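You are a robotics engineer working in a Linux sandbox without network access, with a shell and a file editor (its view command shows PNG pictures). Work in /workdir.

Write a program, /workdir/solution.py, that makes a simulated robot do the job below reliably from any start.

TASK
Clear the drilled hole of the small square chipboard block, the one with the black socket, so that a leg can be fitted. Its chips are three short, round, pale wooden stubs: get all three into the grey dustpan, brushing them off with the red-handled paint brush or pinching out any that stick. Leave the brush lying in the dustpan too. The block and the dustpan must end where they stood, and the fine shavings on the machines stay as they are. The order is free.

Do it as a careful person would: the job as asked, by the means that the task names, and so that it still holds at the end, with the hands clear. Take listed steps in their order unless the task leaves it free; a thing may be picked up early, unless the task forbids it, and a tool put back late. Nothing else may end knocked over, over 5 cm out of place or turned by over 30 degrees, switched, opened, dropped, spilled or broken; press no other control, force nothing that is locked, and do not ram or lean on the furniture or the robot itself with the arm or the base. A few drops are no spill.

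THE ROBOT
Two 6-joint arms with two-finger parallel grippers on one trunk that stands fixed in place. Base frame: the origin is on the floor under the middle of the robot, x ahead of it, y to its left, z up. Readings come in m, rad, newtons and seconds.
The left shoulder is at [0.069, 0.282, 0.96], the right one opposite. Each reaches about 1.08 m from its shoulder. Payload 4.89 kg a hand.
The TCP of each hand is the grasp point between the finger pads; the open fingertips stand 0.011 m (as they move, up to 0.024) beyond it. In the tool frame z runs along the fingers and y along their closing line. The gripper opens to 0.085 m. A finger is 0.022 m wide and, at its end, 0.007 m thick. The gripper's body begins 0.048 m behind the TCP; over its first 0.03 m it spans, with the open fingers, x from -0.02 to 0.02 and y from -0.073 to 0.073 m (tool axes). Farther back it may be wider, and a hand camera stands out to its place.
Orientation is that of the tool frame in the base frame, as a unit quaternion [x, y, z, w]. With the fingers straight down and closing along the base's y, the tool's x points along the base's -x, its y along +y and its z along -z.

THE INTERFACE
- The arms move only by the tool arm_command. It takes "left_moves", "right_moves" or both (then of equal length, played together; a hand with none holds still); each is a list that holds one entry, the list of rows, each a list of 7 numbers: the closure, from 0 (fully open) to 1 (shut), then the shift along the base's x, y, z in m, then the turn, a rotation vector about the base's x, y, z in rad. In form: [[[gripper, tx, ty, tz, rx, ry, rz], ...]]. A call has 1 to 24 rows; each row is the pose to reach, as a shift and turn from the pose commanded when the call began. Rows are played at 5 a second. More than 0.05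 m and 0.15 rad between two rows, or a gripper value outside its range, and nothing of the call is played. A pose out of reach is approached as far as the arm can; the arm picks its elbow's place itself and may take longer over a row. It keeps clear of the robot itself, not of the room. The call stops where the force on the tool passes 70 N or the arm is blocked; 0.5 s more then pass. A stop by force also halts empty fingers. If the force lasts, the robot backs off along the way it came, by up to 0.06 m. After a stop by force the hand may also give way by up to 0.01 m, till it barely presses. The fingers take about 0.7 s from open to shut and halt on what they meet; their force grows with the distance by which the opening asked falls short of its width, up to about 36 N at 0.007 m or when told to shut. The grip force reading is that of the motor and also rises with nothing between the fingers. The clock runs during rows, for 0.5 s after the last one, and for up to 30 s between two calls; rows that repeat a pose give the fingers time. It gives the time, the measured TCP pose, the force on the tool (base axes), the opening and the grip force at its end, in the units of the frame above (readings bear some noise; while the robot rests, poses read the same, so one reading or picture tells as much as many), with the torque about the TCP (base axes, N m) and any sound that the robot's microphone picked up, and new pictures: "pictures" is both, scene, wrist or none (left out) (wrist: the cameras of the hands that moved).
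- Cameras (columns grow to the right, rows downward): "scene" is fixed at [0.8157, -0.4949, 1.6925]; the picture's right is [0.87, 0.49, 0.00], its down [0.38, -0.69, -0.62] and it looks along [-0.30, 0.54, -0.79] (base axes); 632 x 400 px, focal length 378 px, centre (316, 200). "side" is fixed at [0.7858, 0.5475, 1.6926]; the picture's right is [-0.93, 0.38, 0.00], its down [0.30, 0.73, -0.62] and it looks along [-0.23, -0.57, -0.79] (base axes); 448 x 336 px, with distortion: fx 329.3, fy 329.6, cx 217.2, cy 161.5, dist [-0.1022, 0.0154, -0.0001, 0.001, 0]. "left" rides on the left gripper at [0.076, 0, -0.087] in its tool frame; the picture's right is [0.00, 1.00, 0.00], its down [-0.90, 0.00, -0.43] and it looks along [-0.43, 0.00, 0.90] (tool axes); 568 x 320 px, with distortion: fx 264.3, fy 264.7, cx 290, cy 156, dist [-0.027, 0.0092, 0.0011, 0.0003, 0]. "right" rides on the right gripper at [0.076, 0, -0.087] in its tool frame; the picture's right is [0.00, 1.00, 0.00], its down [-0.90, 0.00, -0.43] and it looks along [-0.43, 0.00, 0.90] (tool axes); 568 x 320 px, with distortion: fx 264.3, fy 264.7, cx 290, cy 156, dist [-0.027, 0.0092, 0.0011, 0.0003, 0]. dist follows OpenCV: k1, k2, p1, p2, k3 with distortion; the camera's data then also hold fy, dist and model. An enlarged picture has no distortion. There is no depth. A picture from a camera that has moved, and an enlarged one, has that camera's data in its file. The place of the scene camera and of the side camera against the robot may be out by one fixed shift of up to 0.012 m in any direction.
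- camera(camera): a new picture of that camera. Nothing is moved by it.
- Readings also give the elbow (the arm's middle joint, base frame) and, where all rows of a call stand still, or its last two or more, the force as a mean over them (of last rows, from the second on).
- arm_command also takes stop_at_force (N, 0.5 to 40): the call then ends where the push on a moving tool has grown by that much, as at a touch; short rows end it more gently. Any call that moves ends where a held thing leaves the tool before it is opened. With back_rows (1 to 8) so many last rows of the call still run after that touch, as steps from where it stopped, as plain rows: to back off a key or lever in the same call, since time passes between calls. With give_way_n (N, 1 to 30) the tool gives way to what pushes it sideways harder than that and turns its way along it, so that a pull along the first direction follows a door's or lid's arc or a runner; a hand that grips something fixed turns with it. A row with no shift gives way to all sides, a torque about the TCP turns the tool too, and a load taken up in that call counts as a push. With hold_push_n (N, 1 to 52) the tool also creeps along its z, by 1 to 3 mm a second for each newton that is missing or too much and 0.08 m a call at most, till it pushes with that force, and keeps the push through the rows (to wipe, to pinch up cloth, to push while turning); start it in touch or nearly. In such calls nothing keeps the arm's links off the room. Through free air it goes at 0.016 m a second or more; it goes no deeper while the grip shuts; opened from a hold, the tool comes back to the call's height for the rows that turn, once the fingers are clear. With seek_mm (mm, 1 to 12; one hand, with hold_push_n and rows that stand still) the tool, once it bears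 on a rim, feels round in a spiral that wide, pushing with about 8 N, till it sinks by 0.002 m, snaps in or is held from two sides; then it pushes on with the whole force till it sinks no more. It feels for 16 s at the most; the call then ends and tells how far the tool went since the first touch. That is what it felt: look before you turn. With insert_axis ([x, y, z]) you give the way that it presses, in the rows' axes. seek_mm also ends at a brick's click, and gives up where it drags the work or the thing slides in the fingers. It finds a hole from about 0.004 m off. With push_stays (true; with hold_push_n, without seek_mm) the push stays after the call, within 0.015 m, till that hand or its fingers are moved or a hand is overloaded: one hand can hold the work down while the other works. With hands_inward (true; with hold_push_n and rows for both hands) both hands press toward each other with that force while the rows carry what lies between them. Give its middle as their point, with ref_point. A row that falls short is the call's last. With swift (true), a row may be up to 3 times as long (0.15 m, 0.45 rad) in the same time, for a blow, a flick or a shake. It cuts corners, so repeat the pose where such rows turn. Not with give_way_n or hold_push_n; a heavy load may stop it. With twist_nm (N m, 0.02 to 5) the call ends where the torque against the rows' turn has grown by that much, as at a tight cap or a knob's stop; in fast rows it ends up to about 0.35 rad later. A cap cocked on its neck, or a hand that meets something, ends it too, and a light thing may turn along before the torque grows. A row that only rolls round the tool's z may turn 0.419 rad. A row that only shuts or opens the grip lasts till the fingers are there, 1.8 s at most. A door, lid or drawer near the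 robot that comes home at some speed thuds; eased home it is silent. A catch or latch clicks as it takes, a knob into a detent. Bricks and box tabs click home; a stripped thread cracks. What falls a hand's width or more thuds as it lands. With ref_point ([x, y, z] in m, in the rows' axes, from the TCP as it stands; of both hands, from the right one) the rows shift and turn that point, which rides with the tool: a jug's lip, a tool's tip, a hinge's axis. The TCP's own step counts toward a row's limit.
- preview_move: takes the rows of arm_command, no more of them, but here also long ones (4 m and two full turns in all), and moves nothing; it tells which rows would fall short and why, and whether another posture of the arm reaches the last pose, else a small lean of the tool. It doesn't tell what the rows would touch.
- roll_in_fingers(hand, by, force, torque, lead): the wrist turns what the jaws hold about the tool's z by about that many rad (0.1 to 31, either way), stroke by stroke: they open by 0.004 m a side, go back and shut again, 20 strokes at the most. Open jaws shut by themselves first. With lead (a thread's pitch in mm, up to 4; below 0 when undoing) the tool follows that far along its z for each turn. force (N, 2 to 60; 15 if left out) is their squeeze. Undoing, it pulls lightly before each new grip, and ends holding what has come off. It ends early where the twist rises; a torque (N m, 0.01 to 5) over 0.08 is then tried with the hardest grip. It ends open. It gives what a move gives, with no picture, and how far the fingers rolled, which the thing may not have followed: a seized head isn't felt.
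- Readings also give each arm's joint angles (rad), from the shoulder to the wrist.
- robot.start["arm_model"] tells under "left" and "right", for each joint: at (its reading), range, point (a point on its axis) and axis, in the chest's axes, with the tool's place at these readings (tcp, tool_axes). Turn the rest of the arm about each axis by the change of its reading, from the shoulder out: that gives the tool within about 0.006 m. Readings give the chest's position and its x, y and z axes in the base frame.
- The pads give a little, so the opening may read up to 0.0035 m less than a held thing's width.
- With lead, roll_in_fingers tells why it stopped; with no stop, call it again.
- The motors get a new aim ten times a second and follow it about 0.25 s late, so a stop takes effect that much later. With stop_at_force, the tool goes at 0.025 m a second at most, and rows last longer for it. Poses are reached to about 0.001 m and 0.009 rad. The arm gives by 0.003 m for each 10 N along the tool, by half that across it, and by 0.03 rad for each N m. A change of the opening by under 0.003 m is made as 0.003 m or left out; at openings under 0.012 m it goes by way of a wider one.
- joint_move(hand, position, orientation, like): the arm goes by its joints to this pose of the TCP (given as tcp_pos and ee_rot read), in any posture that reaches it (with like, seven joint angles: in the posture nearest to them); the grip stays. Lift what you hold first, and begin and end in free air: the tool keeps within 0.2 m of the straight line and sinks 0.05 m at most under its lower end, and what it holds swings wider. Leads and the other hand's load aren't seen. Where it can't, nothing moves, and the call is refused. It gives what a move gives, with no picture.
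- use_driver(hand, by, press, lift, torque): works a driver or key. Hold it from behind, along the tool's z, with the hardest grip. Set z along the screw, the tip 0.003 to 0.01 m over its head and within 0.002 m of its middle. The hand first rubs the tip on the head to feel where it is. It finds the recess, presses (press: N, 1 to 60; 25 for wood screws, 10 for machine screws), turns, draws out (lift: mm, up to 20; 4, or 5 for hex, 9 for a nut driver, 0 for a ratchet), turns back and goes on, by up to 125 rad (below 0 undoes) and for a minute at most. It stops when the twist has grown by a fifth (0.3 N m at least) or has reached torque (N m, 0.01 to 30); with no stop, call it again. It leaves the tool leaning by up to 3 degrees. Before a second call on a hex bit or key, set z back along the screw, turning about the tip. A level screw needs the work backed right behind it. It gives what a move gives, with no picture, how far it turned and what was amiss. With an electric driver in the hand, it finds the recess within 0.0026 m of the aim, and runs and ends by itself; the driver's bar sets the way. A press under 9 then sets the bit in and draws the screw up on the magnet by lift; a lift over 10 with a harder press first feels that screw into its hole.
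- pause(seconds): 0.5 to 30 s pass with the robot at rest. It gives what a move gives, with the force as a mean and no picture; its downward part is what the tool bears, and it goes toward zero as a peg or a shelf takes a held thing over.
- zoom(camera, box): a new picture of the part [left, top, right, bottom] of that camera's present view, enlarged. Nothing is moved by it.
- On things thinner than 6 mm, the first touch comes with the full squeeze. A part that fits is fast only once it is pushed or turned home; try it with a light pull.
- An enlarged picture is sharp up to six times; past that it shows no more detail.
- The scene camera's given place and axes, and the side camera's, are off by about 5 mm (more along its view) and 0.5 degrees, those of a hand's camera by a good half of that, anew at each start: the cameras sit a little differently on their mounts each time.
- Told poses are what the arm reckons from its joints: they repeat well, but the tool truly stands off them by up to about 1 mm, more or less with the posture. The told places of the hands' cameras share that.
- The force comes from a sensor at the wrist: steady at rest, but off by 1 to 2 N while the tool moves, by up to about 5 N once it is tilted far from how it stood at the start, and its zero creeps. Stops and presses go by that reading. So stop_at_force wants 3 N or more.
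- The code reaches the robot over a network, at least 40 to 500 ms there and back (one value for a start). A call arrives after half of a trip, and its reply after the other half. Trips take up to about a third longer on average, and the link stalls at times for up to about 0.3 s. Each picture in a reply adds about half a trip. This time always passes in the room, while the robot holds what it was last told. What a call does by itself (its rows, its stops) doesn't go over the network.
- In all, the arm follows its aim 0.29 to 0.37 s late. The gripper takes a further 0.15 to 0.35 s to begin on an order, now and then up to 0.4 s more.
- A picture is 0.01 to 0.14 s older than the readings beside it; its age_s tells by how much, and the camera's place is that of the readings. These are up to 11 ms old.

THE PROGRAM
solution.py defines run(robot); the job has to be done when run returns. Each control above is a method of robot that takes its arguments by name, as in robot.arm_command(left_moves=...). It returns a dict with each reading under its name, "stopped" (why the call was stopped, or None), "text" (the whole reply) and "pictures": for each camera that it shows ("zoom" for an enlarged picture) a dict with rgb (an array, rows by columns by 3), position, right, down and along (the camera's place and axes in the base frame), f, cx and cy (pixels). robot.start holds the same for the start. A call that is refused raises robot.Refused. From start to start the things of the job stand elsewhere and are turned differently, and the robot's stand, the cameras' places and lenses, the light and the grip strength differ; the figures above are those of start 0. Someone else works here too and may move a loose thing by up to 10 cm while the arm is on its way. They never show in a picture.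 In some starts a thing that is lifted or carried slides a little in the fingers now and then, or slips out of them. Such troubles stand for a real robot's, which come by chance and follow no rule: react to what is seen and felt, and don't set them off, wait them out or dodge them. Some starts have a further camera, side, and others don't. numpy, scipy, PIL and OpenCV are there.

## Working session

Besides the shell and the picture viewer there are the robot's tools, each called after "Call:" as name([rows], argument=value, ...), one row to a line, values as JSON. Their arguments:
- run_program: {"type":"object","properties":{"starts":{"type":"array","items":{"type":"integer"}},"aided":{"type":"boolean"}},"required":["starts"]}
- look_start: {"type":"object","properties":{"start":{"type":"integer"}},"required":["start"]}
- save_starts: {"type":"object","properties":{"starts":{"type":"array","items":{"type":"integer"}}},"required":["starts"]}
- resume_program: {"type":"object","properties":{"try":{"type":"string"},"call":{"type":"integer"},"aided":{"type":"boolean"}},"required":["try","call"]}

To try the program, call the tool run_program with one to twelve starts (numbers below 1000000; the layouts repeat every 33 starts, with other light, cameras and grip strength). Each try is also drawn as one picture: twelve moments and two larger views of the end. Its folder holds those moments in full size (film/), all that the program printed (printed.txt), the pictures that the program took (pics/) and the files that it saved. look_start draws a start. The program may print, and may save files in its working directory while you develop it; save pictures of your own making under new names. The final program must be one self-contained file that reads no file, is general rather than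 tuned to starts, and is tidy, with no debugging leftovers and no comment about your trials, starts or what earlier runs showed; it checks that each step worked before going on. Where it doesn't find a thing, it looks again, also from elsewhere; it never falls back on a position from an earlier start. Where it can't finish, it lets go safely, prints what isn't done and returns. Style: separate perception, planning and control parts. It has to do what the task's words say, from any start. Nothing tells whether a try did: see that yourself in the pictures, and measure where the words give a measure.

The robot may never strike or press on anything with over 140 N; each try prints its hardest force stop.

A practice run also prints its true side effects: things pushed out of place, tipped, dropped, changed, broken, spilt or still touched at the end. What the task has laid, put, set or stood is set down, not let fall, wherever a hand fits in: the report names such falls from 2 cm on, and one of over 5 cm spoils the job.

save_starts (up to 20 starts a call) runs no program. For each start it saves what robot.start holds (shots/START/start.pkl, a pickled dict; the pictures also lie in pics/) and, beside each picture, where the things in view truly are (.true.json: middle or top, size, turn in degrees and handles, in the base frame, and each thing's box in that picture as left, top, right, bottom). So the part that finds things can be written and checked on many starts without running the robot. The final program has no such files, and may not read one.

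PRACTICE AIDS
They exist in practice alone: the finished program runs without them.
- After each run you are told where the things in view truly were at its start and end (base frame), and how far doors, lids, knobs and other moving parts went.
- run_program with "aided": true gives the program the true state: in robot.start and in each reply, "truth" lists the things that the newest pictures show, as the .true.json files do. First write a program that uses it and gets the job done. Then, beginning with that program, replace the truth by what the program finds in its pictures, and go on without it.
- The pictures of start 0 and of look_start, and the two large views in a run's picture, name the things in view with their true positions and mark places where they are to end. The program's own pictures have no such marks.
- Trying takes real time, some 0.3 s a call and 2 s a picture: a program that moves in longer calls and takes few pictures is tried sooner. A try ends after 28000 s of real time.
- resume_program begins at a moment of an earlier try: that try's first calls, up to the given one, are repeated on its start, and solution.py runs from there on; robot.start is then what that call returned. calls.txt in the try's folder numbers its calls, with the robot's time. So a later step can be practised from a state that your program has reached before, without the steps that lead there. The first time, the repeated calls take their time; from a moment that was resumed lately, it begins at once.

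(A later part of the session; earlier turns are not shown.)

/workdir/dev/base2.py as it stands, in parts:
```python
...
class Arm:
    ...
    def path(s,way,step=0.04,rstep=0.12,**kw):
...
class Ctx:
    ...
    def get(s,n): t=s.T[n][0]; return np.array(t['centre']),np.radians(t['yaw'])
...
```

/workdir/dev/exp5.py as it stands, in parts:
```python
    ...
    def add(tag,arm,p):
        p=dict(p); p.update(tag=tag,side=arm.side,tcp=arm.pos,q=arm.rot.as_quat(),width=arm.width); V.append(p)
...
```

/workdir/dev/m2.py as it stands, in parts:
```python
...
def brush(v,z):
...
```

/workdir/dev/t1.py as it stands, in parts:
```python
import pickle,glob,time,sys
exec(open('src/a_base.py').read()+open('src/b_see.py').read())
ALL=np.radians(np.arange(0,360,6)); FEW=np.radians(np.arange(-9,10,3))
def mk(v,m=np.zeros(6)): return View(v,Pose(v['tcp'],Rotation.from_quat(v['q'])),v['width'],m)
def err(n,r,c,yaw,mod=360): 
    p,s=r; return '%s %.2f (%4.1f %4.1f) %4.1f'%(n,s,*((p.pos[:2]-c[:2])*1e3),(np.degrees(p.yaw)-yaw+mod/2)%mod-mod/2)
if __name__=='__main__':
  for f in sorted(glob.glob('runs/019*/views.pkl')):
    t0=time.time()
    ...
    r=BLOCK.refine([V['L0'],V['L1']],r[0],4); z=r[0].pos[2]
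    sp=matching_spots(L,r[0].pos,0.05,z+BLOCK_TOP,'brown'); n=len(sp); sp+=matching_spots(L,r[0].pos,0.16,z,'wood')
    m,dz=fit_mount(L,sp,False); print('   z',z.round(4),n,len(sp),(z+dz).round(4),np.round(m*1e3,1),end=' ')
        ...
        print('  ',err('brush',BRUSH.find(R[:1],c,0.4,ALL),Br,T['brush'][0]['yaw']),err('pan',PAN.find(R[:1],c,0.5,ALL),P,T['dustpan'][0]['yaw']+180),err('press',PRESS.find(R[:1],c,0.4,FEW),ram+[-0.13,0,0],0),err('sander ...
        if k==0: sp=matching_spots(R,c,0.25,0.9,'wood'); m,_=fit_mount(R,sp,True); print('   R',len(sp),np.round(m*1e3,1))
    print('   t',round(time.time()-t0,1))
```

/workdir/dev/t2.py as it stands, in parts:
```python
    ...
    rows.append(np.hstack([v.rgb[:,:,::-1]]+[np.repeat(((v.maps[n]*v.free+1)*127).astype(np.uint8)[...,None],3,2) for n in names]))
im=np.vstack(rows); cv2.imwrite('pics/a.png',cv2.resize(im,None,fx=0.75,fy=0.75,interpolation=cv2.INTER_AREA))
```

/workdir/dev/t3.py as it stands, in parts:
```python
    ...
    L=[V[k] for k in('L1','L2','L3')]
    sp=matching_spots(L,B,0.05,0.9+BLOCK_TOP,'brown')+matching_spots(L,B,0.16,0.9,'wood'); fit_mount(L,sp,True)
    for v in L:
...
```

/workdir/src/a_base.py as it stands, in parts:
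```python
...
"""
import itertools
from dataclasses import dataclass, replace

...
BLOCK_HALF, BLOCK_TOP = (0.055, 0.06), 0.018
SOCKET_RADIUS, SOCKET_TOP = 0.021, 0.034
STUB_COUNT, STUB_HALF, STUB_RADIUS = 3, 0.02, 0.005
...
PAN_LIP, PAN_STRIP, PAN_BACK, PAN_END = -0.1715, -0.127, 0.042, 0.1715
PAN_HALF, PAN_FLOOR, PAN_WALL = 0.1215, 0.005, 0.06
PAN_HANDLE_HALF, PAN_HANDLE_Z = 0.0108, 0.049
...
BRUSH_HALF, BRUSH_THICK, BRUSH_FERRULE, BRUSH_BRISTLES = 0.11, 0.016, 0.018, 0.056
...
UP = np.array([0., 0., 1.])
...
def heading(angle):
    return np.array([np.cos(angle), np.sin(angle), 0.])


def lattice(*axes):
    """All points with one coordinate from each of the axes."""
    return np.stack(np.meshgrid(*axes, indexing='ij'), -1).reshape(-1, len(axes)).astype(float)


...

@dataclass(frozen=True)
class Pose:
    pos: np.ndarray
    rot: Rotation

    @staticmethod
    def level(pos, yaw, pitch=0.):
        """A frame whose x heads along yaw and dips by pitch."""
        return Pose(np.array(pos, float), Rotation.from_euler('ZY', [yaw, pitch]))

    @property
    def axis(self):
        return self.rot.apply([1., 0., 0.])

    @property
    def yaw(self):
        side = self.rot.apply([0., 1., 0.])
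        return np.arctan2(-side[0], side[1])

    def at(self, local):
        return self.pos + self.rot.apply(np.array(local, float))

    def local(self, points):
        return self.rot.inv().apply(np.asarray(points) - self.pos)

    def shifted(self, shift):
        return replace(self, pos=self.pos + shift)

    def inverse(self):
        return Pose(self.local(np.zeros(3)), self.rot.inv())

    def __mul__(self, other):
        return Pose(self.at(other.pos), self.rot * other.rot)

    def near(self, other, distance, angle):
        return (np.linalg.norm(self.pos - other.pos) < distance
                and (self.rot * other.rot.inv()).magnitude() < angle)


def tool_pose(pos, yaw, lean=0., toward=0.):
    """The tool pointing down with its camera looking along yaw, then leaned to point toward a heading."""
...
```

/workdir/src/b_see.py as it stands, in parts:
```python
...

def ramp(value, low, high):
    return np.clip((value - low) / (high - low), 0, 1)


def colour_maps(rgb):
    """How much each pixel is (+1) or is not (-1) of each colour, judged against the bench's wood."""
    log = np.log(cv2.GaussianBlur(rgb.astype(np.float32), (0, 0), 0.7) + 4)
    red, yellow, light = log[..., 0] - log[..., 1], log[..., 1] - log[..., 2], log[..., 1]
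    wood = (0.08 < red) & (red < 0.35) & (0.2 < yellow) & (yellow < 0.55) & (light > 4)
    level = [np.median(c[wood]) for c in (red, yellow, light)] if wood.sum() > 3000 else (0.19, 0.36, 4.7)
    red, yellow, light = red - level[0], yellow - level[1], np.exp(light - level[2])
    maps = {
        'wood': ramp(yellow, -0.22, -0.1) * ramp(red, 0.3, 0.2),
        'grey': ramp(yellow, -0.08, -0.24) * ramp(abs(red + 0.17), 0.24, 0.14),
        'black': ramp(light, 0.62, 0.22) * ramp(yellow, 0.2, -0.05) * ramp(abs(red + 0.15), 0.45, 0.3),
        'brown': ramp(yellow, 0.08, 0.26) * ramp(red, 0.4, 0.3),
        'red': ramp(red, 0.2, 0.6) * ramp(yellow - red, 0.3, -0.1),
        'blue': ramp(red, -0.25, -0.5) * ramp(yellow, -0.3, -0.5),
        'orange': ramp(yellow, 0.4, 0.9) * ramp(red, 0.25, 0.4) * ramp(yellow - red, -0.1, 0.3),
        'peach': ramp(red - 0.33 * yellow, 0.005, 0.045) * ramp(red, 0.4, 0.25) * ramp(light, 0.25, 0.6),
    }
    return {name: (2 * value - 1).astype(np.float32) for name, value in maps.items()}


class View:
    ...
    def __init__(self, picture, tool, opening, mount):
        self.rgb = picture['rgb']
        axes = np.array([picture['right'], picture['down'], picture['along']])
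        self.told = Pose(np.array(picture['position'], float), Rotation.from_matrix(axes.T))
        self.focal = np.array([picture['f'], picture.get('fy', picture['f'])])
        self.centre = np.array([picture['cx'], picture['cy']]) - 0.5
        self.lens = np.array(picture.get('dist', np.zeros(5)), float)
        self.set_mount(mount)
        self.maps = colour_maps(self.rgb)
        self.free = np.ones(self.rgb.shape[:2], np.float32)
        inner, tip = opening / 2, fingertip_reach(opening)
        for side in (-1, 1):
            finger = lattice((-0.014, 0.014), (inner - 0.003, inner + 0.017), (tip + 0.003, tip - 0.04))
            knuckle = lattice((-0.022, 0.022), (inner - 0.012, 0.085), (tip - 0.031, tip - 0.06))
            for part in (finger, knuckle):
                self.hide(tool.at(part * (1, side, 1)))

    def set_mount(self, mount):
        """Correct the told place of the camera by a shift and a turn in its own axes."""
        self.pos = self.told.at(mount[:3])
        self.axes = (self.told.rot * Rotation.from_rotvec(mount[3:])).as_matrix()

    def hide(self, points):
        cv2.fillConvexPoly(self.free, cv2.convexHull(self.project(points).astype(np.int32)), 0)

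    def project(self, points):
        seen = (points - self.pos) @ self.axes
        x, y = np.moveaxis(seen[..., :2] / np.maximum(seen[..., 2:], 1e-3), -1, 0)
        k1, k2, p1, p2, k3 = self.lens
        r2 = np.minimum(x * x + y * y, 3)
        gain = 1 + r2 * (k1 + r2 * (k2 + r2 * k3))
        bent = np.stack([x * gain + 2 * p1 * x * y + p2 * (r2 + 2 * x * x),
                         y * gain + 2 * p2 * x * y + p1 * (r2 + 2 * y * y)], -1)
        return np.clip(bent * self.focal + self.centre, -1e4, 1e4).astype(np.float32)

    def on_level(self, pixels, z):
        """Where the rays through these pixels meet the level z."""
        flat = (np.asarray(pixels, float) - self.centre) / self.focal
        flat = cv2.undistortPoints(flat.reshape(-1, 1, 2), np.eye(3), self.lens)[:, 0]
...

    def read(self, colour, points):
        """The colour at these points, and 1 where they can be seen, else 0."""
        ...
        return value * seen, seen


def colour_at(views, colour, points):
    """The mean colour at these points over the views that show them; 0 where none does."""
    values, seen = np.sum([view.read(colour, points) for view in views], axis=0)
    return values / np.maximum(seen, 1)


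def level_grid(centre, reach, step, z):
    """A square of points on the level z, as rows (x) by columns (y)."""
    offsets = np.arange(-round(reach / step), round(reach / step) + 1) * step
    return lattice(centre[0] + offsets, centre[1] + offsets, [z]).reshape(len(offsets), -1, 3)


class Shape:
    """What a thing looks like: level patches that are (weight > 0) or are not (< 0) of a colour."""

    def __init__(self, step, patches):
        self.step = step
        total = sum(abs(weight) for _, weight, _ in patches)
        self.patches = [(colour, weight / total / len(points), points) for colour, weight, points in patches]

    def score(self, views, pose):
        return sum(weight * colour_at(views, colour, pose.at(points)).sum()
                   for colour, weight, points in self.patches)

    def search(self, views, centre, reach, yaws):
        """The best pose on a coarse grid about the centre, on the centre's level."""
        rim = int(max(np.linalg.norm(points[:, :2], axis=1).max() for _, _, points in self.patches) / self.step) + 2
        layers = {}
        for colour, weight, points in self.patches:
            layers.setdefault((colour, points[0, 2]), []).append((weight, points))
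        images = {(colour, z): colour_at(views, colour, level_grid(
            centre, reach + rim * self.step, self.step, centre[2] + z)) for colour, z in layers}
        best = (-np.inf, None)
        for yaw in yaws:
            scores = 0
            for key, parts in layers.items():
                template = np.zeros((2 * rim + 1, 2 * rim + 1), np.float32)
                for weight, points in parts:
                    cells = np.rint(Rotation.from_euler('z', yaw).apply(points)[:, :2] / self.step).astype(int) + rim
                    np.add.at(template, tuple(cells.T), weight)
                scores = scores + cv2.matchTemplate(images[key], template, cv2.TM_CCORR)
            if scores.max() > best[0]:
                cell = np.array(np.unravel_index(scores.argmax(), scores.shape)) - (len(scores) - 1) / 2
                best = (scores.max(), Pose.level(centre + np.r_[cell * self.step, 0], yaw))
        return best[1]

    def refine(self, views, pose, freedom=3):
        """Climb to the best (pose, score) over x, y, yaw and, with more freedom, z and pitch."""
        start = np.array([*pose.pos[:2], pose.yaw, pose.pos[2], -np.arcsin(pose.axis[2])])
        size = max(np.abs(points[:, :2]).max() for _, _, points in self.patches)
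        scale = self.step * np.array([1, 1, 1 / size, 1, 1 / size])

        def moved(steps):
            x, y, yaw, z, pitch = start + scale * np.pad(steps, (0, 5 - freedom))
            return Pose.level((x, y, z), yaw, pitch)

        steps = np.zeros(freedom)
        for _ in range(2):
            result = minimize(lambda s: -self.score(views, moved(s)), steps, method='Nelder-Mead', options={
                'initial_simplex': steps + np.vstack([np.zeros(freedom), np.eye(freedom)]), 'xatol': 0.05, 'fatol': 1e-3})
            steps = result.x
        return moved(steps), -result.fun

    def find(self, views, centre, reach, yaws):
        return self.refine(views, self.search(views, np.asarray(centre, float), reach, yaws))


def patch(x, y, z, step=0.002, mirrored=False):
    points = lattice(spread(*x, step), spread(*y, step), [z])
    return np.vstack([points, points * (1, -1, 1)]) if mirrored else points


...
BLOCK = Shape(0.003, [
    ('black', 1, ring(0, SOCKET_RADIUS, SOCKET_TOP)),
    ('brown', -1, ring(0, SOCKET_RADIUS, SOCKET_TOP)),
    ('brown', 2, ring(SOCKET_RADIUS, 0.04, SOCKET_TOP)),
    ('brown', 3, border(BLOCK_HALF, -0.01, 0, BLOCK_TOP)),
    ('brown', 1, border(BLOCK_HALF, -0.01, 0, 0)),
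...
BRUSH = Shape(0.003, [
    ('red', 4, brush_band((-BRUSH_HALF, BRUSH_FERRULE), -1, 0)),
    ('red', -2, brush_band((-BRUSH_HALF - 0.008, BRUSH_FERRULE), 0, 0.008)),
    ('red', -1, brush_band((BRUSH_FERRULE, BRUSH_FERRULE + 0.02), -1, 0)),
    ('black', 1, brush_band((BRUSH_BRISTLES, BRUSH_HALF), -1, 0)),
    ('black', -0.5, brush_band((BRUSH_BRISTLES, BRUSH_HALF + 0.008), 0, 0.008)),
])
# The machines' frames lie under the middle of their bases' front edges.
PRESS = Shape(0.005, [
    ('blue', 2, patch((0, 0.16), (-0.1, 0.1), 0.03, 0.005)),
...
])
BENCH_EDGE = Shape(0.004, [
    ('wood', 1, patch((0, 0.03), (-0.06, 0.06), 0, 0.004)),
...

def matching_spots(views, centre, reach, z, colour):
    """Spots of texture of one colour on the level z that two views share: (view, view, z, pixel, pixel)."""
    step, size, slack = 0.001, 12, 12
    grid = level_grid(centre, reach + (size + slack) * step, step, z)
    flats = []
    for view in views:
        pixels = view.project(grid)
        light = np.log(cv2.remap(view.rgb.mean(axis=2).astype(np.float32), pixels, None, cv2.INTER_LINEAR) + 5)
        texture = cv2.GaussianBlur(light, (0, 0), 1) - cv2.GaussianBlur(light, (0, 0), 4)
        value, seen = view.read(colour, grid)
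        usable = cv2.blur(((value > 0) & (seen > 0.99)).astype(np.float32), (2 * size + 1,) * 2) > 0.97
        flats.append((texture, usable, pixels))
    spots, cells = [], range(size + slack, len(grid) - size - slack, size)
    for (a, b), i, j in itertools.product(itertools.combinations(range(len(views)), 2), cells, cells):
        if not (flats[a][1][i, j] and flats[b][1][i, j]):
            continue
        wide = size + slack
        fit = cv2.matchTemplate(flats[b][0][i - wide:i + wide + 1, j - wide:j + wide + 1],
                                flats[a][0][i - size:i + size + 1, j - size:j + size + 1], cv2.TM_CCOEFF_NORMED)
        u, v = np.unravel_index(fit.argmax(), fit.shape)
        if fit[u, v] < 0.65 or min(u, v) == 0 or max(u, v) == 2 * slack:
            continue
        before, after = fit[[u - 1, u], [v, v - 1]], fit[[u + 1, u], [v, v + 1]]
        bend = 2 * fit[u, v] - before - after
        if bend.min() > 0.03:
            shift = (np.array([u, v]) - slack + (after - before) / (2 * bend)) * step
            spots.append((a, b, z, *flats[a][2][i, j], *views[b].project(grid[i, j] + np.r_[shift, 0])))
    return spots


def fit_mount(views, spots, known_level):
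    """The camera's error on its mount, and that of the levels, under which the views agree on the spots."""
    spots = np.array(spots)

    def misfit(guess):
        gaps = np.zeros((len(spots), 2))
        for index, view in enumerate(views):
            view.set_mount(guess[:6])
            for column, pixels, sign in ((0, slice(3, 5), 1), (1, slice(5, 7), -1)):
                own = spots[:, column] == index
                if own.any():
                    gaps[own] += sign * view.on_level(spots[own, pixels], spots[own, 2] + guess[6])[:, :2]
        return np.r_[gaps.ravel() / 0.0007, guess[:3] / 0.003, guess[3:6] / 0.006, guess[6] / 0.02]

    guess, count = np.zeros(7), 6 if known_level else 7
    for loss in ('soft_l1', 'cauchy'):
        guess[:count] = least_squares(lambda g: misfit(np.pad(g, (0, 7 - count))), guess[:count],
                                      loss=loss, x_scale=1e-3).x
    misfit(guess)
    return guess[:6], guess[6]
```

```bash
cd /workdir; python3 - <<'E'
s=open('src/b_see.py').read()
a=s.index("def matching_spots"); b=s.index("def fit_mount")
s=s[:a]+'''def matching_spots(views, centre, reach, z, allowed):
    """Spots of wood grain on the level z that two views share, as (view, view, z, pixel, pixel)."""
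    step, size, slack = 0.001, 12, 12
    wide = size + slack
    grid = level_grid(centre, reach + wide * step, step, z)
    flats = []
    for view in views:
        pixels = view.project(grid)
        light = np.log(cv2.remap(view.rgb.mean(axis=2).astype(np.float32), pixels, None, cv2.INTER_LINEAR) + 5)
        texture = cv2.GaussianBlur(light, (0, 0), 1) - cv2.GaussianBlur(light, (0, 0), 4)
        wood = (view.read('wood', grid)[0] > 0).astype(np.float32)
        flats.append((texture, cv2.blur(wood, (2 * size + 1,) * 2) > 0.97, pixels))
    spots, cells = [], range(wide, len(grid) - wide, size)
    for (a, b), i, j in itertools.product(itertools.combinations(range(len(views)), 2), cells, cells):
        if not (flats[a][1][i, j] and flats[b][1][i, j] and allowed(grid[i, j])):
            continue
        fit = cv2.matchTemplate(flats[b][0][i - wide:i + wide + 1, j - wide:j + wide + 1],
                                flats[a][0][i - size:i + size + 1, j - size:j + size + 1], cv2.TM_CCOEFF_NORMED)
        u, v = np.unravel_index(fit.argmax(), fit.shape)
        if fit[u, v] < 0.65 or min(u, v) == 0 or max(u, v) == 2 * slack:
            continue
        before, after = fit[[u - 1, u], [v, v - 1]], fit[[u + 1, u], [v, v + 1]]
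        bend = 2 * fit[u, v] - before - after
        if bend.min() > 0.03:
            shift = (np.array([u, v]) - slack + (after - before) / (2 * bend)) * step
            spots.append((a, b, z, *flats[a][2][i, j], *views[b].project(grid[i, j] + np.r_[shift, 0])))
    return spots


'''+s[b:]
open('src/b_see.py','w').write(s)
t=open('dev/t1.py').read()
t=t.replace("def err(","""def spots(L,B):
    d=lambda p:abs(p-B)[:2].max()
    return matching_spots(L,B,0.05,B[2]+BLOCK_TOP,lambda p:d(p)<0.05)+matching_spots(L,B,0.18,B[2],lambda p:d(p)>0.085)
def err(""")
t=t.replace("sp=matching_spots(L,r[0].pos,0.05,z+BLOCK_TOP,'brown'); n=len(sp); sp+=matching_spots(L,r[0].pos,0.16,z,'wood')","sp=spots(L,r[0].pos); n=sum(s[2]>z+0.01 for s in sp)").replace("0.25,0.9,'wood')","0.25,0.9,lambda p:True)")
open('dev/t1.py','w').write(t)
t=open('dev/t3.py').read().replace("matching_spots(L,B,0.05,0.9+BLOCK_TOP,'brown')+matching_spots(L,B,0.16,0.9,'wood')","spots(L,B)")
open('dev/t3.py','w').write(t)
E
python3 dev/t1.py | grep -E ' z | blk '; python3 dev/t3.py
```

```text
   z 0.9041 79 201 0.9034 [ -0.2   2.1   1.8   1.6  13.5 -13.1] [ -0.3   0.6   5.    1.6  13.6 -13.3]
   blk 0.70 ( 0.6  0.8)  0.5 pan 0.81 (-1.5  1.8)  0.6 edge 0.99 ( 1.4 -29.0)  0.9
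   z 0.898 66 219 0.9005 [ 1.3  0.2 -0.4 -2.3  2.8 -5.4] [ 1.3 -0.   0.1 -2.3  2.8 -5.4]
   blk 0.70 ( 0.0  0.6) -0.9 pan 0.71 (-0.2  2.2)  0.6 edge 1.00 ( 1.9 -34.6)  0.6
   z 0.8993 75 191 0.9005 [ 0.7  2.7  1.1  0.6 -1.8  5.1] [ 0.7  2.5  1.5  0.6 -1.8  5.1]
   blk 0.67 ( 0.7  1.7) -0.8 pan 0.81 ( 0.7  4.2) -0.4 edge 0.99 ( 1.9 -29.0)  0.4
   z 0.8987 73 214 0.8995 [ 1.1 -1.2 -0.2 -0.9  6.8  7.1] [ 1.1 -1.  -0.6 -0.9  6.8  7.1]
   blk 0.71 ( 1.2 -0.3) -0.3 pan 0.87 (-0.7  0.2) -0.0 edge 0.99 ( 0.6 -31.0)  0.9
   z 0.9016 82 210 0.8996 [-3.4  0.3  0.  -2.7  2.8 -8.9] [-3.4  0.4 -0.3 -2.7  2.8 -8.8]
   blk 0.66 ( 0.5  0.2)  0.4 pan 0.87 (-0.7  0.7)  0.4 edge 1.00 (-0.7 -33.0)  0.7
   z 0.9025 63 243 0.9005 [ 1.   0.2  0.2  4.1  4.7 -9.5] [ 1.   0.   0.6  4.1  4.7 -9.5]
   blk 0.71 ( 1.2  0.2)  0.1 pan 0.90 ( 0.8  1.1)  0.6 edge 0.99 ( 0.9 -25.1)  1.2
   z 0.8983 82 234 0.8959 [-1.9 -1.4 -1.4 -3.5  0.6 -0.3] [-1.9  0.4 -5.2 -3.5  0.5 -0.1]
   blk 0.70 ( 1.4 -0.5) -0.1 pan 0.86 (-0.9 -0.0) -0.1 edge 0.99 ( 0.7 -33.9)  0.5
   z 0.8984 77 159 0.9002 [ 0.7 -1.1 -0.2 -3.8 -8.6  5. ] [ 0.7 -1.2 -0.1 -3.8 -8.6  5. ]
   blk 0.67 ( 1.7  0.4) -0.4 pan 0.86 ( 0.8  1.3) -0.4 edge 1.00 ( 2.2 -32.1)  0.4
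[ 1.         -0.33836151  0.0074031 ]
0 [0.036 0.044 0.054 0.065 0.073]
1 [-0.04  -0.016  0.002  0.017  0.027]
2 [-0.019 -0.013 -0.002  0.015  0.023]
0 [0.038 0.045 0.055 0.067 0.075]
1 [-0.029 -0.01   0.007  0.021  0.032]
2 [-0.02  -0.013 -0.002  0.015  0.024]
```

```bash
cd /workdir; cat > dev/t4.py <<'E'
import sys; sys.path.insert(0,'dev')
from t1 import *
d=pickle.load(open('runs/019_start15/views.pkl','rb')); T=d['truth']; V={v['tag']:mk(v) for v in d['views']}; B=np.array(T['block'][0]['centre']); B[2]=0.9
L=[V[k] for k in('L1','L2','L3')]; m,_=fit_mount(L,spots(L,B),True); V['L0'].set_mount(m); V['L4'].set_mount(m)
ims=[]
for t,z in (('L3',0.92),('L0',0.92),('L0',0.95),('L4',0.92)):
    v=V[t]; g=level_grid([B[0]+0.05,0.55],0.22,0.001,z); im=cv2.remap(v.rgb,v.project(g),None,cv2.INTER_LINEAR)[:,:,::-1].copy(); im=np.clip(im*1.6,0,255).astype(np.uint8)
    for k in range(-20,21,5):
        cv2.putText(im,'%d'%(k+5),(2,220+k*10+4),0,0.4,(0,255,255),1); cv2.putText(im,'%d'%(55+k),(220+k*10-8,10),0,0.4,(0,255,255),1)
        for j in range(-20,21,5): cv2.circle(im,(220+j*10,220+k*10),1,(0,0,255),-1)
    ims.append(im)
cv2.imwrite('pics/a.png',np.hstack(ims))
v=V['L3']; log=np.log(v.rgb.astype(np.float32)+4)
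for p in ([B[0]-0.05,0.455,0.92],[B[0]+0.05,0.455,0.92],[B[0]-0.05,0.5,0.95]):
    u=v.project(np.array(p)).astype(int); c=log[u[1]-1:u[1]+2,u[0]-2:u[0]+3].mean((0,1)); print(c[0]-c[1]-0.18,c[1]-c[2]-0.36)
print([ (k,t[0]['centre'],t[0].get('size')) for k,t in T.items()])
E
python3 dev/t4.py
```

```text
-0.0018717647 0.051341653
0.044556916 0.1290127
-0.08737749 0.01182878
[('dowel', [0.82, 0.381, 0.939], [0.04, 0.01, 0.01]), ('brush', [0.84, -0.17, 0.908], [0.22, 0.051, 0.017]), ('socket', [0.82, 0.381, 0.925], None), ('block', [0.82, 0.381, 0.909], [0.12, 0.11, 0.018]), ('disc', [0.98, -0.42, 1.06], None), ('lever', [1.011, -0.054, 1.315], None), ('strip', [0.715, -0.339, 0.909], [0.16, 0.04, 0.018]), ('switch', [1.032, 0.55, 0.994], None), ('ram', [1.03, 0.0, 1.102], None), ('dustpan', [0.77, 0.109, 0.932], [0.343, 0.245, 0.064]), ('bit', [0.995, 0.74, 1.05], None), ('cord', [1.217, 0.499, 0.932], None), ('head', [1.003, 0.74, 1.212], None)]
```

View /workdir/pics/a.png

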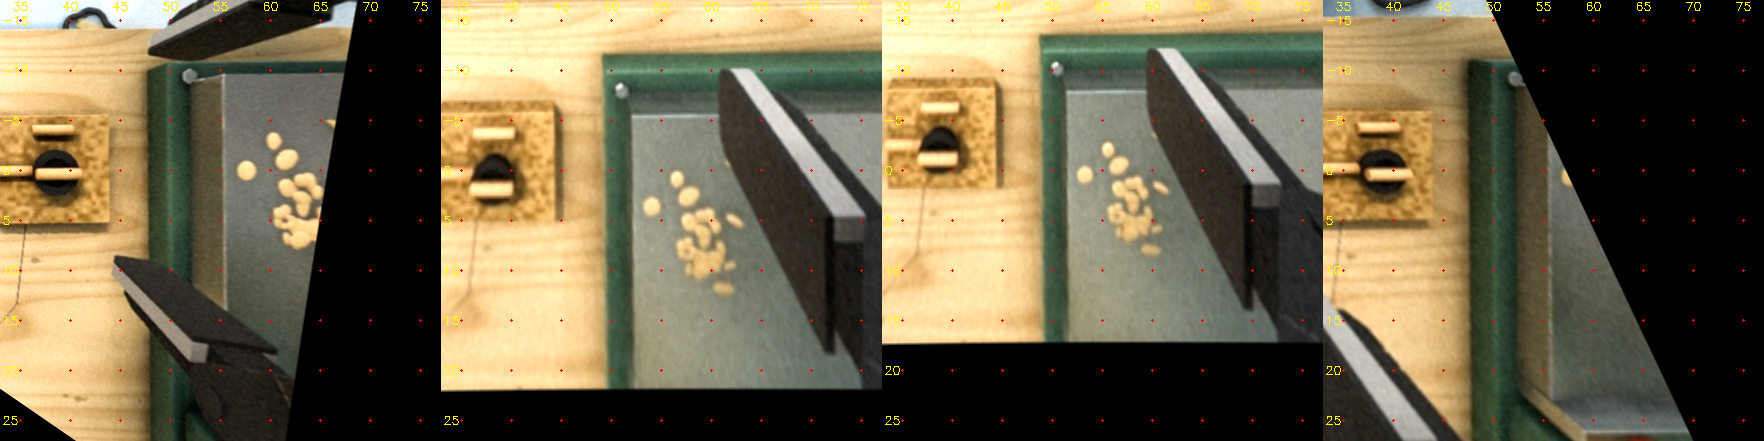

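```bash
cd /workdir; python3 - <<'E'
s=open('src/b_see.py').read()
s=s.replace("""        'orange':""","""        'green': ramp(red, -0.3, -0.5) * ramp(yellow, -0.35, -0.2),
        'orange':""").replace("0.33 * yellow, 0.005, 0.045)","0.33 * yellow, 0.02, 0.045)")
a=s.index("class Shape:"); b=s.index("def patch(")
s=s[:a]+'''class Shape:
    """What a thing looks like: level patches that are (weight > 0) or are not (< 0) of a colour."""

    def __init__(self, step, least_score, patches):
        self.step, self.least_score = step, least_score
        self.size = max(np.hypot(*points[:, :2].T).max() for _, _, points in patches)
        total = sum(abs(weight) for _, weight, _ in patches)
        layers = {}
        for colour, weight, points in patches:
            weights = np.full(len(points), weight / total / len(points))
            layers.setdefault((colour, points[0, 2]), []).append(np.c_[points, weights])
        self.layers = {key: np.vstack(parts) for key, parts in layers.items()}

    def placed(self, points, pose, view):
        return pose.at(points)

    def score(self, views, pose):
        """How well the views show the thing at this pose, from -1 to 1."""
        return sum(layer[:, 3] @ blend(view.read(colour, self.placed(layer[:, :3], pose, view)) for view in views)
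                   for (colour, _), layer in self.layers.items())

    def search(self, views, centre, reach, yaws, allowed=None):
        """The best pose on a coarse grid about the centre, on the centre's level."""
        rim = int(self.size / self.step) + 2
        grid = level_grid(centre, reach + rim * self.step, self.step, centre[2])
        images = {(colour, z): blend(view.read(colour, grid + z * UP) for view in views) for colour, z in self.layers}
        places = grid[rim:-rim, rim:-rim].reshape(-1, 3)
        barred = 0 if allowed is None else 2 * ~allowed(places)
        best = (-np.inf, None)
        for yaw in yaws:
            scores = -barred
            for key, layer in self.layers.items():
                template = np.zeros((2 * rim + 1, 2 * rim + 1), np.float32)
                cells = np.rint(Rotation.from_euler('z', yaw).apply(layer[:, :3])[:, :2] / self.step).astype(int)
                np.add.at(template, tuple(cells.T + rim), layer[:, 3])
                scores = scores + cv2.matchTemplate(images[key], template, cv2.TM_CCORR).ravel()
            if scores.max() > best[0]:
                best = (scores.max(), Pose.level(places[scores.argmax()], yaw))
        return best[1]

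    def refine(self, views, pose, freedom=3):
        """Climb to the best (score, pose) over x, y, yaw and, with more freedom, z and pitch."""
        start = np.array([*pose.pos[:2], pose.yaw, pose.pos[2], pose.pitch])
        scale = self.step * np.array([1, 1, 1 / self.size, 1, 1 / self.size])

        def moved(steps):
            x, y, yaw, z, pitch = start + scale * np.pad(steps, (0, 5 - freedom))
            return Pose.level((x, y, z), yaw, pitch)

        steps = np.zeros(freedom)
        for _ in range(2):
            simplex = steps + np.vstack([np.zeros(freedom), np.eye(freedom)])
            result = minimize(lambda s: -self.score(views, moved(s)), steps, method='Nelder-Mead',
                              options={'initial_simplex': simplex, 'xatol': 0.05, 'fatol': 1e-3})
            steps = result.x
        return Match(-result.fun, moved(steps))

    def match(self, views, centre, reach, yaws, allowed=None):
        return self.refine(views, self.search(views, centre, reach, yaws, allowed))

    def find(self, views, centre, reach, yaws):
        """The thing's pose on the centre's level, or None."""
        score, pose = self.match(views, centre, reach, yaws)
        return pose if score > self.least_score else None


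class Rod(Shape):
    """A round thing, which shows the same outline to every view."""

    def placed(self, points, pose, view):
        across = np.cross(pose.axis, pose.pos - view.pos)
        return pose.pos + points[:, :2] @ np.array([pose.axis, across / np.linalg.norm(across)])


'''+s[b:]
a=s.index("def colour_at("); b=s.index("def level_grid")
s=s[:a]+'''def blend(readings):
    """The mean of the views' readings at each point over those that show it; 0 where none does."""
    values, seen = np.sum(list(readings), axis=0)
    return values / np.maximum(seen, 1)


'''+s[b:]
s=s.replace("def ramp(","""Match = namedtuple('Match', 'score pose')


def best_match(matches):
    return max(matches, key=lambda match: match.score)


def ramp(""")
for n,t in (('BLOCK',0.45),('PAN',0.55),('BRUSH',0.55),('PRESS',0.45),('SANDER',0.55),('BENCH_EDGE',0.6)):
    import re
    s=re.sub(r'\n'+n+r' = Shape\(([0-9.]+), \[',lambda m:'\n%s = Shape(%s, %s, ['%(n,m.group(1),t),s)
s=s.replace("# The machines' frames lie under the middle of their bases' front edges.\n","""STUB = Rod(0.002, 0.4, [
    ('peach', 4, patch((-STUB_HALF, STUB_HALF), (-STUB_RADIUS, STUB_RADIUS), 0)),
    ('peach', -3, patch((-STUB_HALF, STUB_HALF), (STUB_RADIUS, 0.011), 0, mirrored=True)),
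    ('peach', -0.5, patch((STUB_HALF, 0.026), (-STUB_RADIUS, STUB_RADIUS), 0)),
    ('peach', -0.5, patch((-0.026, -STUB_HALF), (-STUB_RADIUS, STUB_RADIUS), 0)),
])
# A machine's frame lies under its base's front edge: at the middle, for the borer at the corner.
""")
s=s.replace("BENCH_EDGE = Shape","""BORER = Shape(0.004, 0.45, [
    ('green', 2, patch((0, 0.2), (0, 0.02), 0.02, 0.004)),
    ('wood', 2, patch((0, 0.2), (-0.02, 0), 0.01, 0.004)),
    ('green', 1, patch((0, 0.016), (0, 0.1), 0.02, 0.004)),
    ('wood', 1, patch((-0.02, 0), (0, 0.1), 0.01, 0.004)),
])
BENCH_EDGE = Shape""")
s=s.replace("def matching_spots",'''ANY_YAW = np.radians(np.arange(0, 360, 6))
HALF_TURN = np.radians(np.arange(0, 180, 10))
NEARLY_SQUARE = np.radians(np.arange(-9, 10, 3))


def find_block_at_any_level(view):
    """The block's rough pose from one view, its distance judged by its size."""
    found = best_match(BLOCK.match([view], view.on_level([view.centre], z)[0], 0.35, HALF_TURN)
                       for z in view.pos[2] - np.arange(0.2, 0.6, 0.025))
    return found.pose if found.score > BLOCK.least_score else None


def find_brush(views, bench, centre, reach):
    """The brush's pose: flat on what lies under it, unless two views agree better on another."""
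    found = BRUSH.match(views, np.r_[centre[:2], bench.level], reach, ANY_YAW)
    height = np.nan_to_num(bench.support(found.pose.pos[None])[0])
    found = BRUSH.refine(views, found.pose.shifted(height * UP))
    if len(views) > 1:
        propped = best_match(BRUSH.refine(views, Pose.level(found.pose.pos + z * UP, found.pose.yaw), 5)
                             for z in (0, 0.02))
        found = propped if propped.score > found.score + 0.03 else found
    return found.pose if found.score > BRUSH.least_score else None


def find_stubs(views, bench, centre, reach):
    """The stubs' poses, the clearest first; each one found is blotted out of the views."""
    stubs = []
    for _ in range(STUB_COUNT):
        found = best_match(STUB.match(views, np.r_[centre[:2], bench.level + height + STUB_RADIUS], reach, HALF_TURN,
                                      lambda places, height=height: bench.support(places) == height)
                           for height in (0, PAN_FLOOR, BLOCK_TOP, SOCKET_TOP))
        if sum(view.read('peach', found.pose.pos[None])[1][0] for view in views) > 1.5:
            propped = best_match(STUB.refine(views, Pose.level(found.pose.pos, found.pose.yaw, pitch), 5)
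                                 for pitch in (0, -0.5, 0.5, -1.1, 1.1))
            found = propped if propped.score > found.score + 0.08 else found
        if found.score < STUB.least_score:
            break
        stubs.append(found.pose)
        outline = found.pose.at(lattice((-STUB_HALF, STUB_HALF), (-STUB_RADIUS, STUB_RADIUS), (-0.003, 0.003)))
        views = [view.without(outline) for view in views]
    return stubs


def matching_spots''')
s=s.replace('''    def project(self, points):''','''    def without(self, points):
        """A copy of this view with the outline of these points hidden."""
        other = copy.copy(self)
        other.free = self.free.copy()
        other.hide(points)
        return other

    def project(self, points):''')
s=s.replace('''            knuckle = lattice((-0.022, 0.022), (inner - 0.012, 0.085), (tip - 0.031, tip - 0.06))
''','''            knuckle = np.vstack([lattice((-0.02, 0.02), (inner - 0.012, inner + 0.028), (tip - 0.033, -0.06)),
                                 lattice((-0.02, 0.02), [0.078], [-0.06])])
''')
open('src/b_see.py','w').write(s)
s=open('src/a_base.py').read()
s=s.replace("import itertools\nfrom dataclasses import dataclass, replace","import copy\nimport itertools\nfrom collections import namedtuple\nfrom dataclasses import dataclass, field, replace")
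s=s.replace('''    def at(self, local):''','''    @property
    def pitch(self):
        return np.arctan2(-self.axis[2], self.axis @ heading(self.yaw))

    def at(self, local):''')
s+='''
@dataclass(frozen=True)
class Solid:
    """A box between two corners in a frame, with its upright edges grown by a rounding."""
    frame: Pose
    low: tuple
    high: tuple
    rounding: float = 0.

    def distance(self, points):
        local = self.frame.local(points)
        out = np.maximum(self.low - local, local - self.high)
        flat = np.hypot(*np.maximum(out[:, :2], 0).T) + np.minimum(out[:, :2].max(axis=1), 0) - self.rounding
        up = out[:, 2]
        return np.hypot(np.maximum(flat, 0), np.maximum(up, 0)) + np.minimum(np.maximum(flat, up), 0)


def clearance(balls, solids):
    """The least gap between balls, given as rows of x, y, z and radius, and solids."""
    return min(((solid.distance(balls[:, :3]) - balls[:, 3]).min() for solid in solids), default=np.inf)


def balls(points, radius=0.):
    return np.c_[points, np.full(len(points), radius)]


PRESS_BOXES = [((0, -0.1, 0), (0.25, 0.1, 0.032)), ((0.1, -0.03, 0), (0.25, 0.03, 0.3)),
               ((0.095, -0.07, 0.13), (0.25, 0.045, 0.31)), ((0.11, -0.07, 0.3), (0.19, -0.04, 0.44)),
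               ((0.055, -0.078, 0.42), (0.135, -0.032, 0.57))]
SANDER_BOXES = [((0, -0.15, 0), (0.35, 0.15, 0.022)), ((0.04, -0.1, 0), (0.35, 0.1, 0.15)),
                ((0.003, -0.152, 0.14), (0.15, 0.152, 0.162)), ((0.145, -0.135, 0), (0.35, 0.135, 0.29))]
BORER_BOXES = [((0, 0, 0), (0.45, 0.5, 0.028)), ((0.02, 0.02, 0), (0.45, 0.48, 0.07)),
               ((0.29, 0, 0), (0.45, 0.5, 0.16)), ((0.22, 0.16, 0), (0.45, 0.34, 0.6)),
               ((0.09, 0.15, 0.5), (0.45, 0.2, 0.66))]
PAN_BOXES = [((0.03, -0.118, 0), (PAN_BACK + 0.004, 0.118, PAN_WALL + 0.004)),
             ((PAN_BACK, -PAN_HANDLE_HALF, 0.04), (PAN_END, PAN_HANDLE_HALF, 0.06))] + [
    ((x, min(0.113 * side, 0.123 * side), 0), (PAN_BACK, max(0.113 * side, 0.123 * side), top))
    for x, top in ((-0.16, 0.017), (-0.12, 0.032), (-0.08, 0.047), (-0.04, 0.062)) for side in (-1, 1)]


@dataclass
class Bench:
    """What is known of the bench and of the things on it."""
    level: float = None
    edge: Pose = None
    block: Pose = None
    pan: Pose = None
    brush: Pose = None
    stubs: list = field(default_factory=list)
    machines: list = field(default_factory=list)

    def support(self, points):
        """The height over the bench of what a small thing would rest on at each point; NaN off the bench."""
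        height = np.where(self.edge.local(points)[:, 0] > 0, 0, np.nan)
        if self.pan is not None:
            height[in_pan(self.pan, points, 0, PAN_LIP)] = PAN_FLOOR
        on_block = np.abs(self.block.local(points)[:, :2])
        height[(on_block < BLOCK_HALF).all(axis=1)] = BLOCK_TOP
        height[np.hypot(*on_block.T) < SOCKET_RADIUS] = SOCKET_TOP
        return height

    def solids(self, but=()):
        """Everything that a hand has to keep clear of, but for the things given."""
        parts = [(self.block, (-BLOCK_HALF[0], -BLOCK_HALF[1], 0), (*BLOCK_HALF, BLOCK_TOP)),
                 (self.block, (0, 0, 0), (0, 0, SOCKET_TOP), SOCKET_RADIUS),
                 (self.brush, (-BRUSH_HALF, -0.015, 0), (0, 0.015, BRUSH_THICK)),
                 (self.brush, (-0.01, -0.0255, 0), (BRUSH_HALF, 0.0255, BRUSH_THICK))]
        parts += [(self.pan, *box) for box in PAN_BOXES]
        stub_size = np.array([STUB_HALF, STUB_RADIUS, STUB_RADIUS])
        parts += [(stub, -stub_size, stub_size) for stub in self.stubs]
        return self.machines + [Solid(*part) for part in parts
                                if part[0] is not None and not any(part[0] is thing for thing in but)]

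    def stray_stubs(self):
        """The stubs that do not lie well inside the pan, behind its sloping lip."""
        return [stub for stub in self.stubs if not in_pan(self.pan, stub.pos[None], 0.022, PAN_STRIP + 0.005)[0]
                or stub.pos[2] > self.level + 0.04]

    def brush_in_pan(self):
        return (self.brush is not None and abs(self.brush.pitch) < 0.2
                and in_pan(self.pan, self.brush.pos[None], 0.03, PAN_STRIP)[0]
                and in_pan(self.pan, self.brush.at([(-0.1, 0, 0), (0.1, 0, 0)]), 0, PAN_LIP).all())


def in_pan(pan, points, margin, front):
    """Which points lie over the pan's floor behind a front line, with a margin to that line and the sides."""
    x, y = pan.local(points)[:, :2].T
    return (front + margin < x) & (x < PAN_BACK) & (np.abs(y) < PAN_HALF - margin)

'''
open('src/a_base.py','w').write(s)
E
cat > dev/t5.py <<'E'
import sys; sys.path.insert(0,'dev')
from t1 import *
for f in sorted(glob.glob('runs/019*/views.pkl')):
    t0=time.time()
    d=pickle.load(open(f,'rb')); T=d['truth']; V={v['tag']:mk(v) for v in d['views']}; B=np.array(T['block'][0]['centre']); B[2]=0.9; ram=np.array(T['ram'][0]['centre'])
    b0=find_block_at_any_level(V['L0']); t1=time.time()-t0
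    L=[V[k] for k in('L1','L2','L3')]; fit_mount(L,spots(L,B),True)
    bench=Bench(0.9,BENCH_EDGE.find(L,B+[-0.15,0,0],0.1,NEARLY_SQUARE),BLOCK.find(L,B,0.03,HALF_TURN))
    bo=BORER.match(L,B,0.3,NEARLY_SQUARE); t0=time.time()
    st=find_stubs(L,bench,B,0.25)
    print(f[9:16],((b0.pos-B)*1e3).round(),round(t1,1),'borer %.2f'%bo.score,((bo.pose.pos-[B[0],ram[1],0.9])*1e3).round()[:2],*['%s %.0f/%.0f %.2f|'%(((s.pos-B)*1e3).round(1),np.degrees(s.yaw),np.degrees(s.pitch),STUB.score(L,s)) for s in st],round(time.time()-t0,1))
ims=[]
for v in (V['L1'],V['R1']): im=v.rgb[:,:,::-1].copy(); im[...,2][v.free==0]+=80; ims.append(im)
cv2.imwrite('pics/a.png',np.hstack(ims))
E
python3 dev/t5.py
```

```text
start15 [-41.   4.  38.] 3.9 borer 0.64 [-110.  495.] [-1.   0.3 39. ] 91/-0 0.84| [ -0.6 -40.6  23. ] 91/-0 0.79| [-41.6  -0.9  23. ] 91/-0 0.79| 2.0
start2/ [-19.   2.  11.] 3.3 borer 0.62 [-109.  495.] [-1.2 -0.1 39. ] 91/-0 0.89| [ -1.3 -41.2  23. ] 91/-0 0.82| [-41.5  -0.7  23. ] 90/-0 0.82| 2.1
start25 [-28.  -2.  19.] 3.4 borer 0.69 [-101.  492.] [-0.8  0.2 39. ] 90/-0 0.87| [ -1.  -40.5  23. ] 92/-0 0.71| [-40.9  -0.1  23. ] 90/-0 0.70| 2.2
start27 [-17.  -3.  16.] 3.5 borer 0.69 [-104.  492.] [-0.4 -0.8 39. ] 90/-0 0.87| [ -0.8 -41.9  23. ] 90/-0 0.76| [-41.   -1.1  23. ] 90/-0 0.74| 2.2
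start31 [-19.  -2.  11.] 3.4 borer 0.62 [-106.  492.] [-0.8 -0.5 39. ] 91/-0 0.91| [ -0.7 -41.7  23. ] 91/-0 0.84| [-41.4  -1.3  23. ] 90/-0 0.86| 2.1
start37 [-29.  -0.  24.] 3.1 borer 0.68 [-106.  494.] [-0.4 -0.4 39. ] 90/-0 0.89| [ -0.2 -41.3  23. ] 91/-0 0.78| [-41.   -1.2  23. ] 90/-0 0.77| 1.9
start6/ [-20.   9.  25.] 3.2 borer 0.71 [-102.  491.] [-0.1 -1.4 39. ] 90/-0 0.91| [ -0.3 -42.3  23. ] 91/-0 0.83| [-40.6  -1.7  23. ] 90/-0 0.84| 1.8
start9/ [-35.   8.  29.] 2.9 borer 0.67 [-105.  491.] [-0.1 -0.8 39. ] 90/-0 0.90| [ -0.3 -42.   23. ] 91/-0 0.83| [-40.5  -1.4  23. ] 90/-0 0.80| 1.8
```

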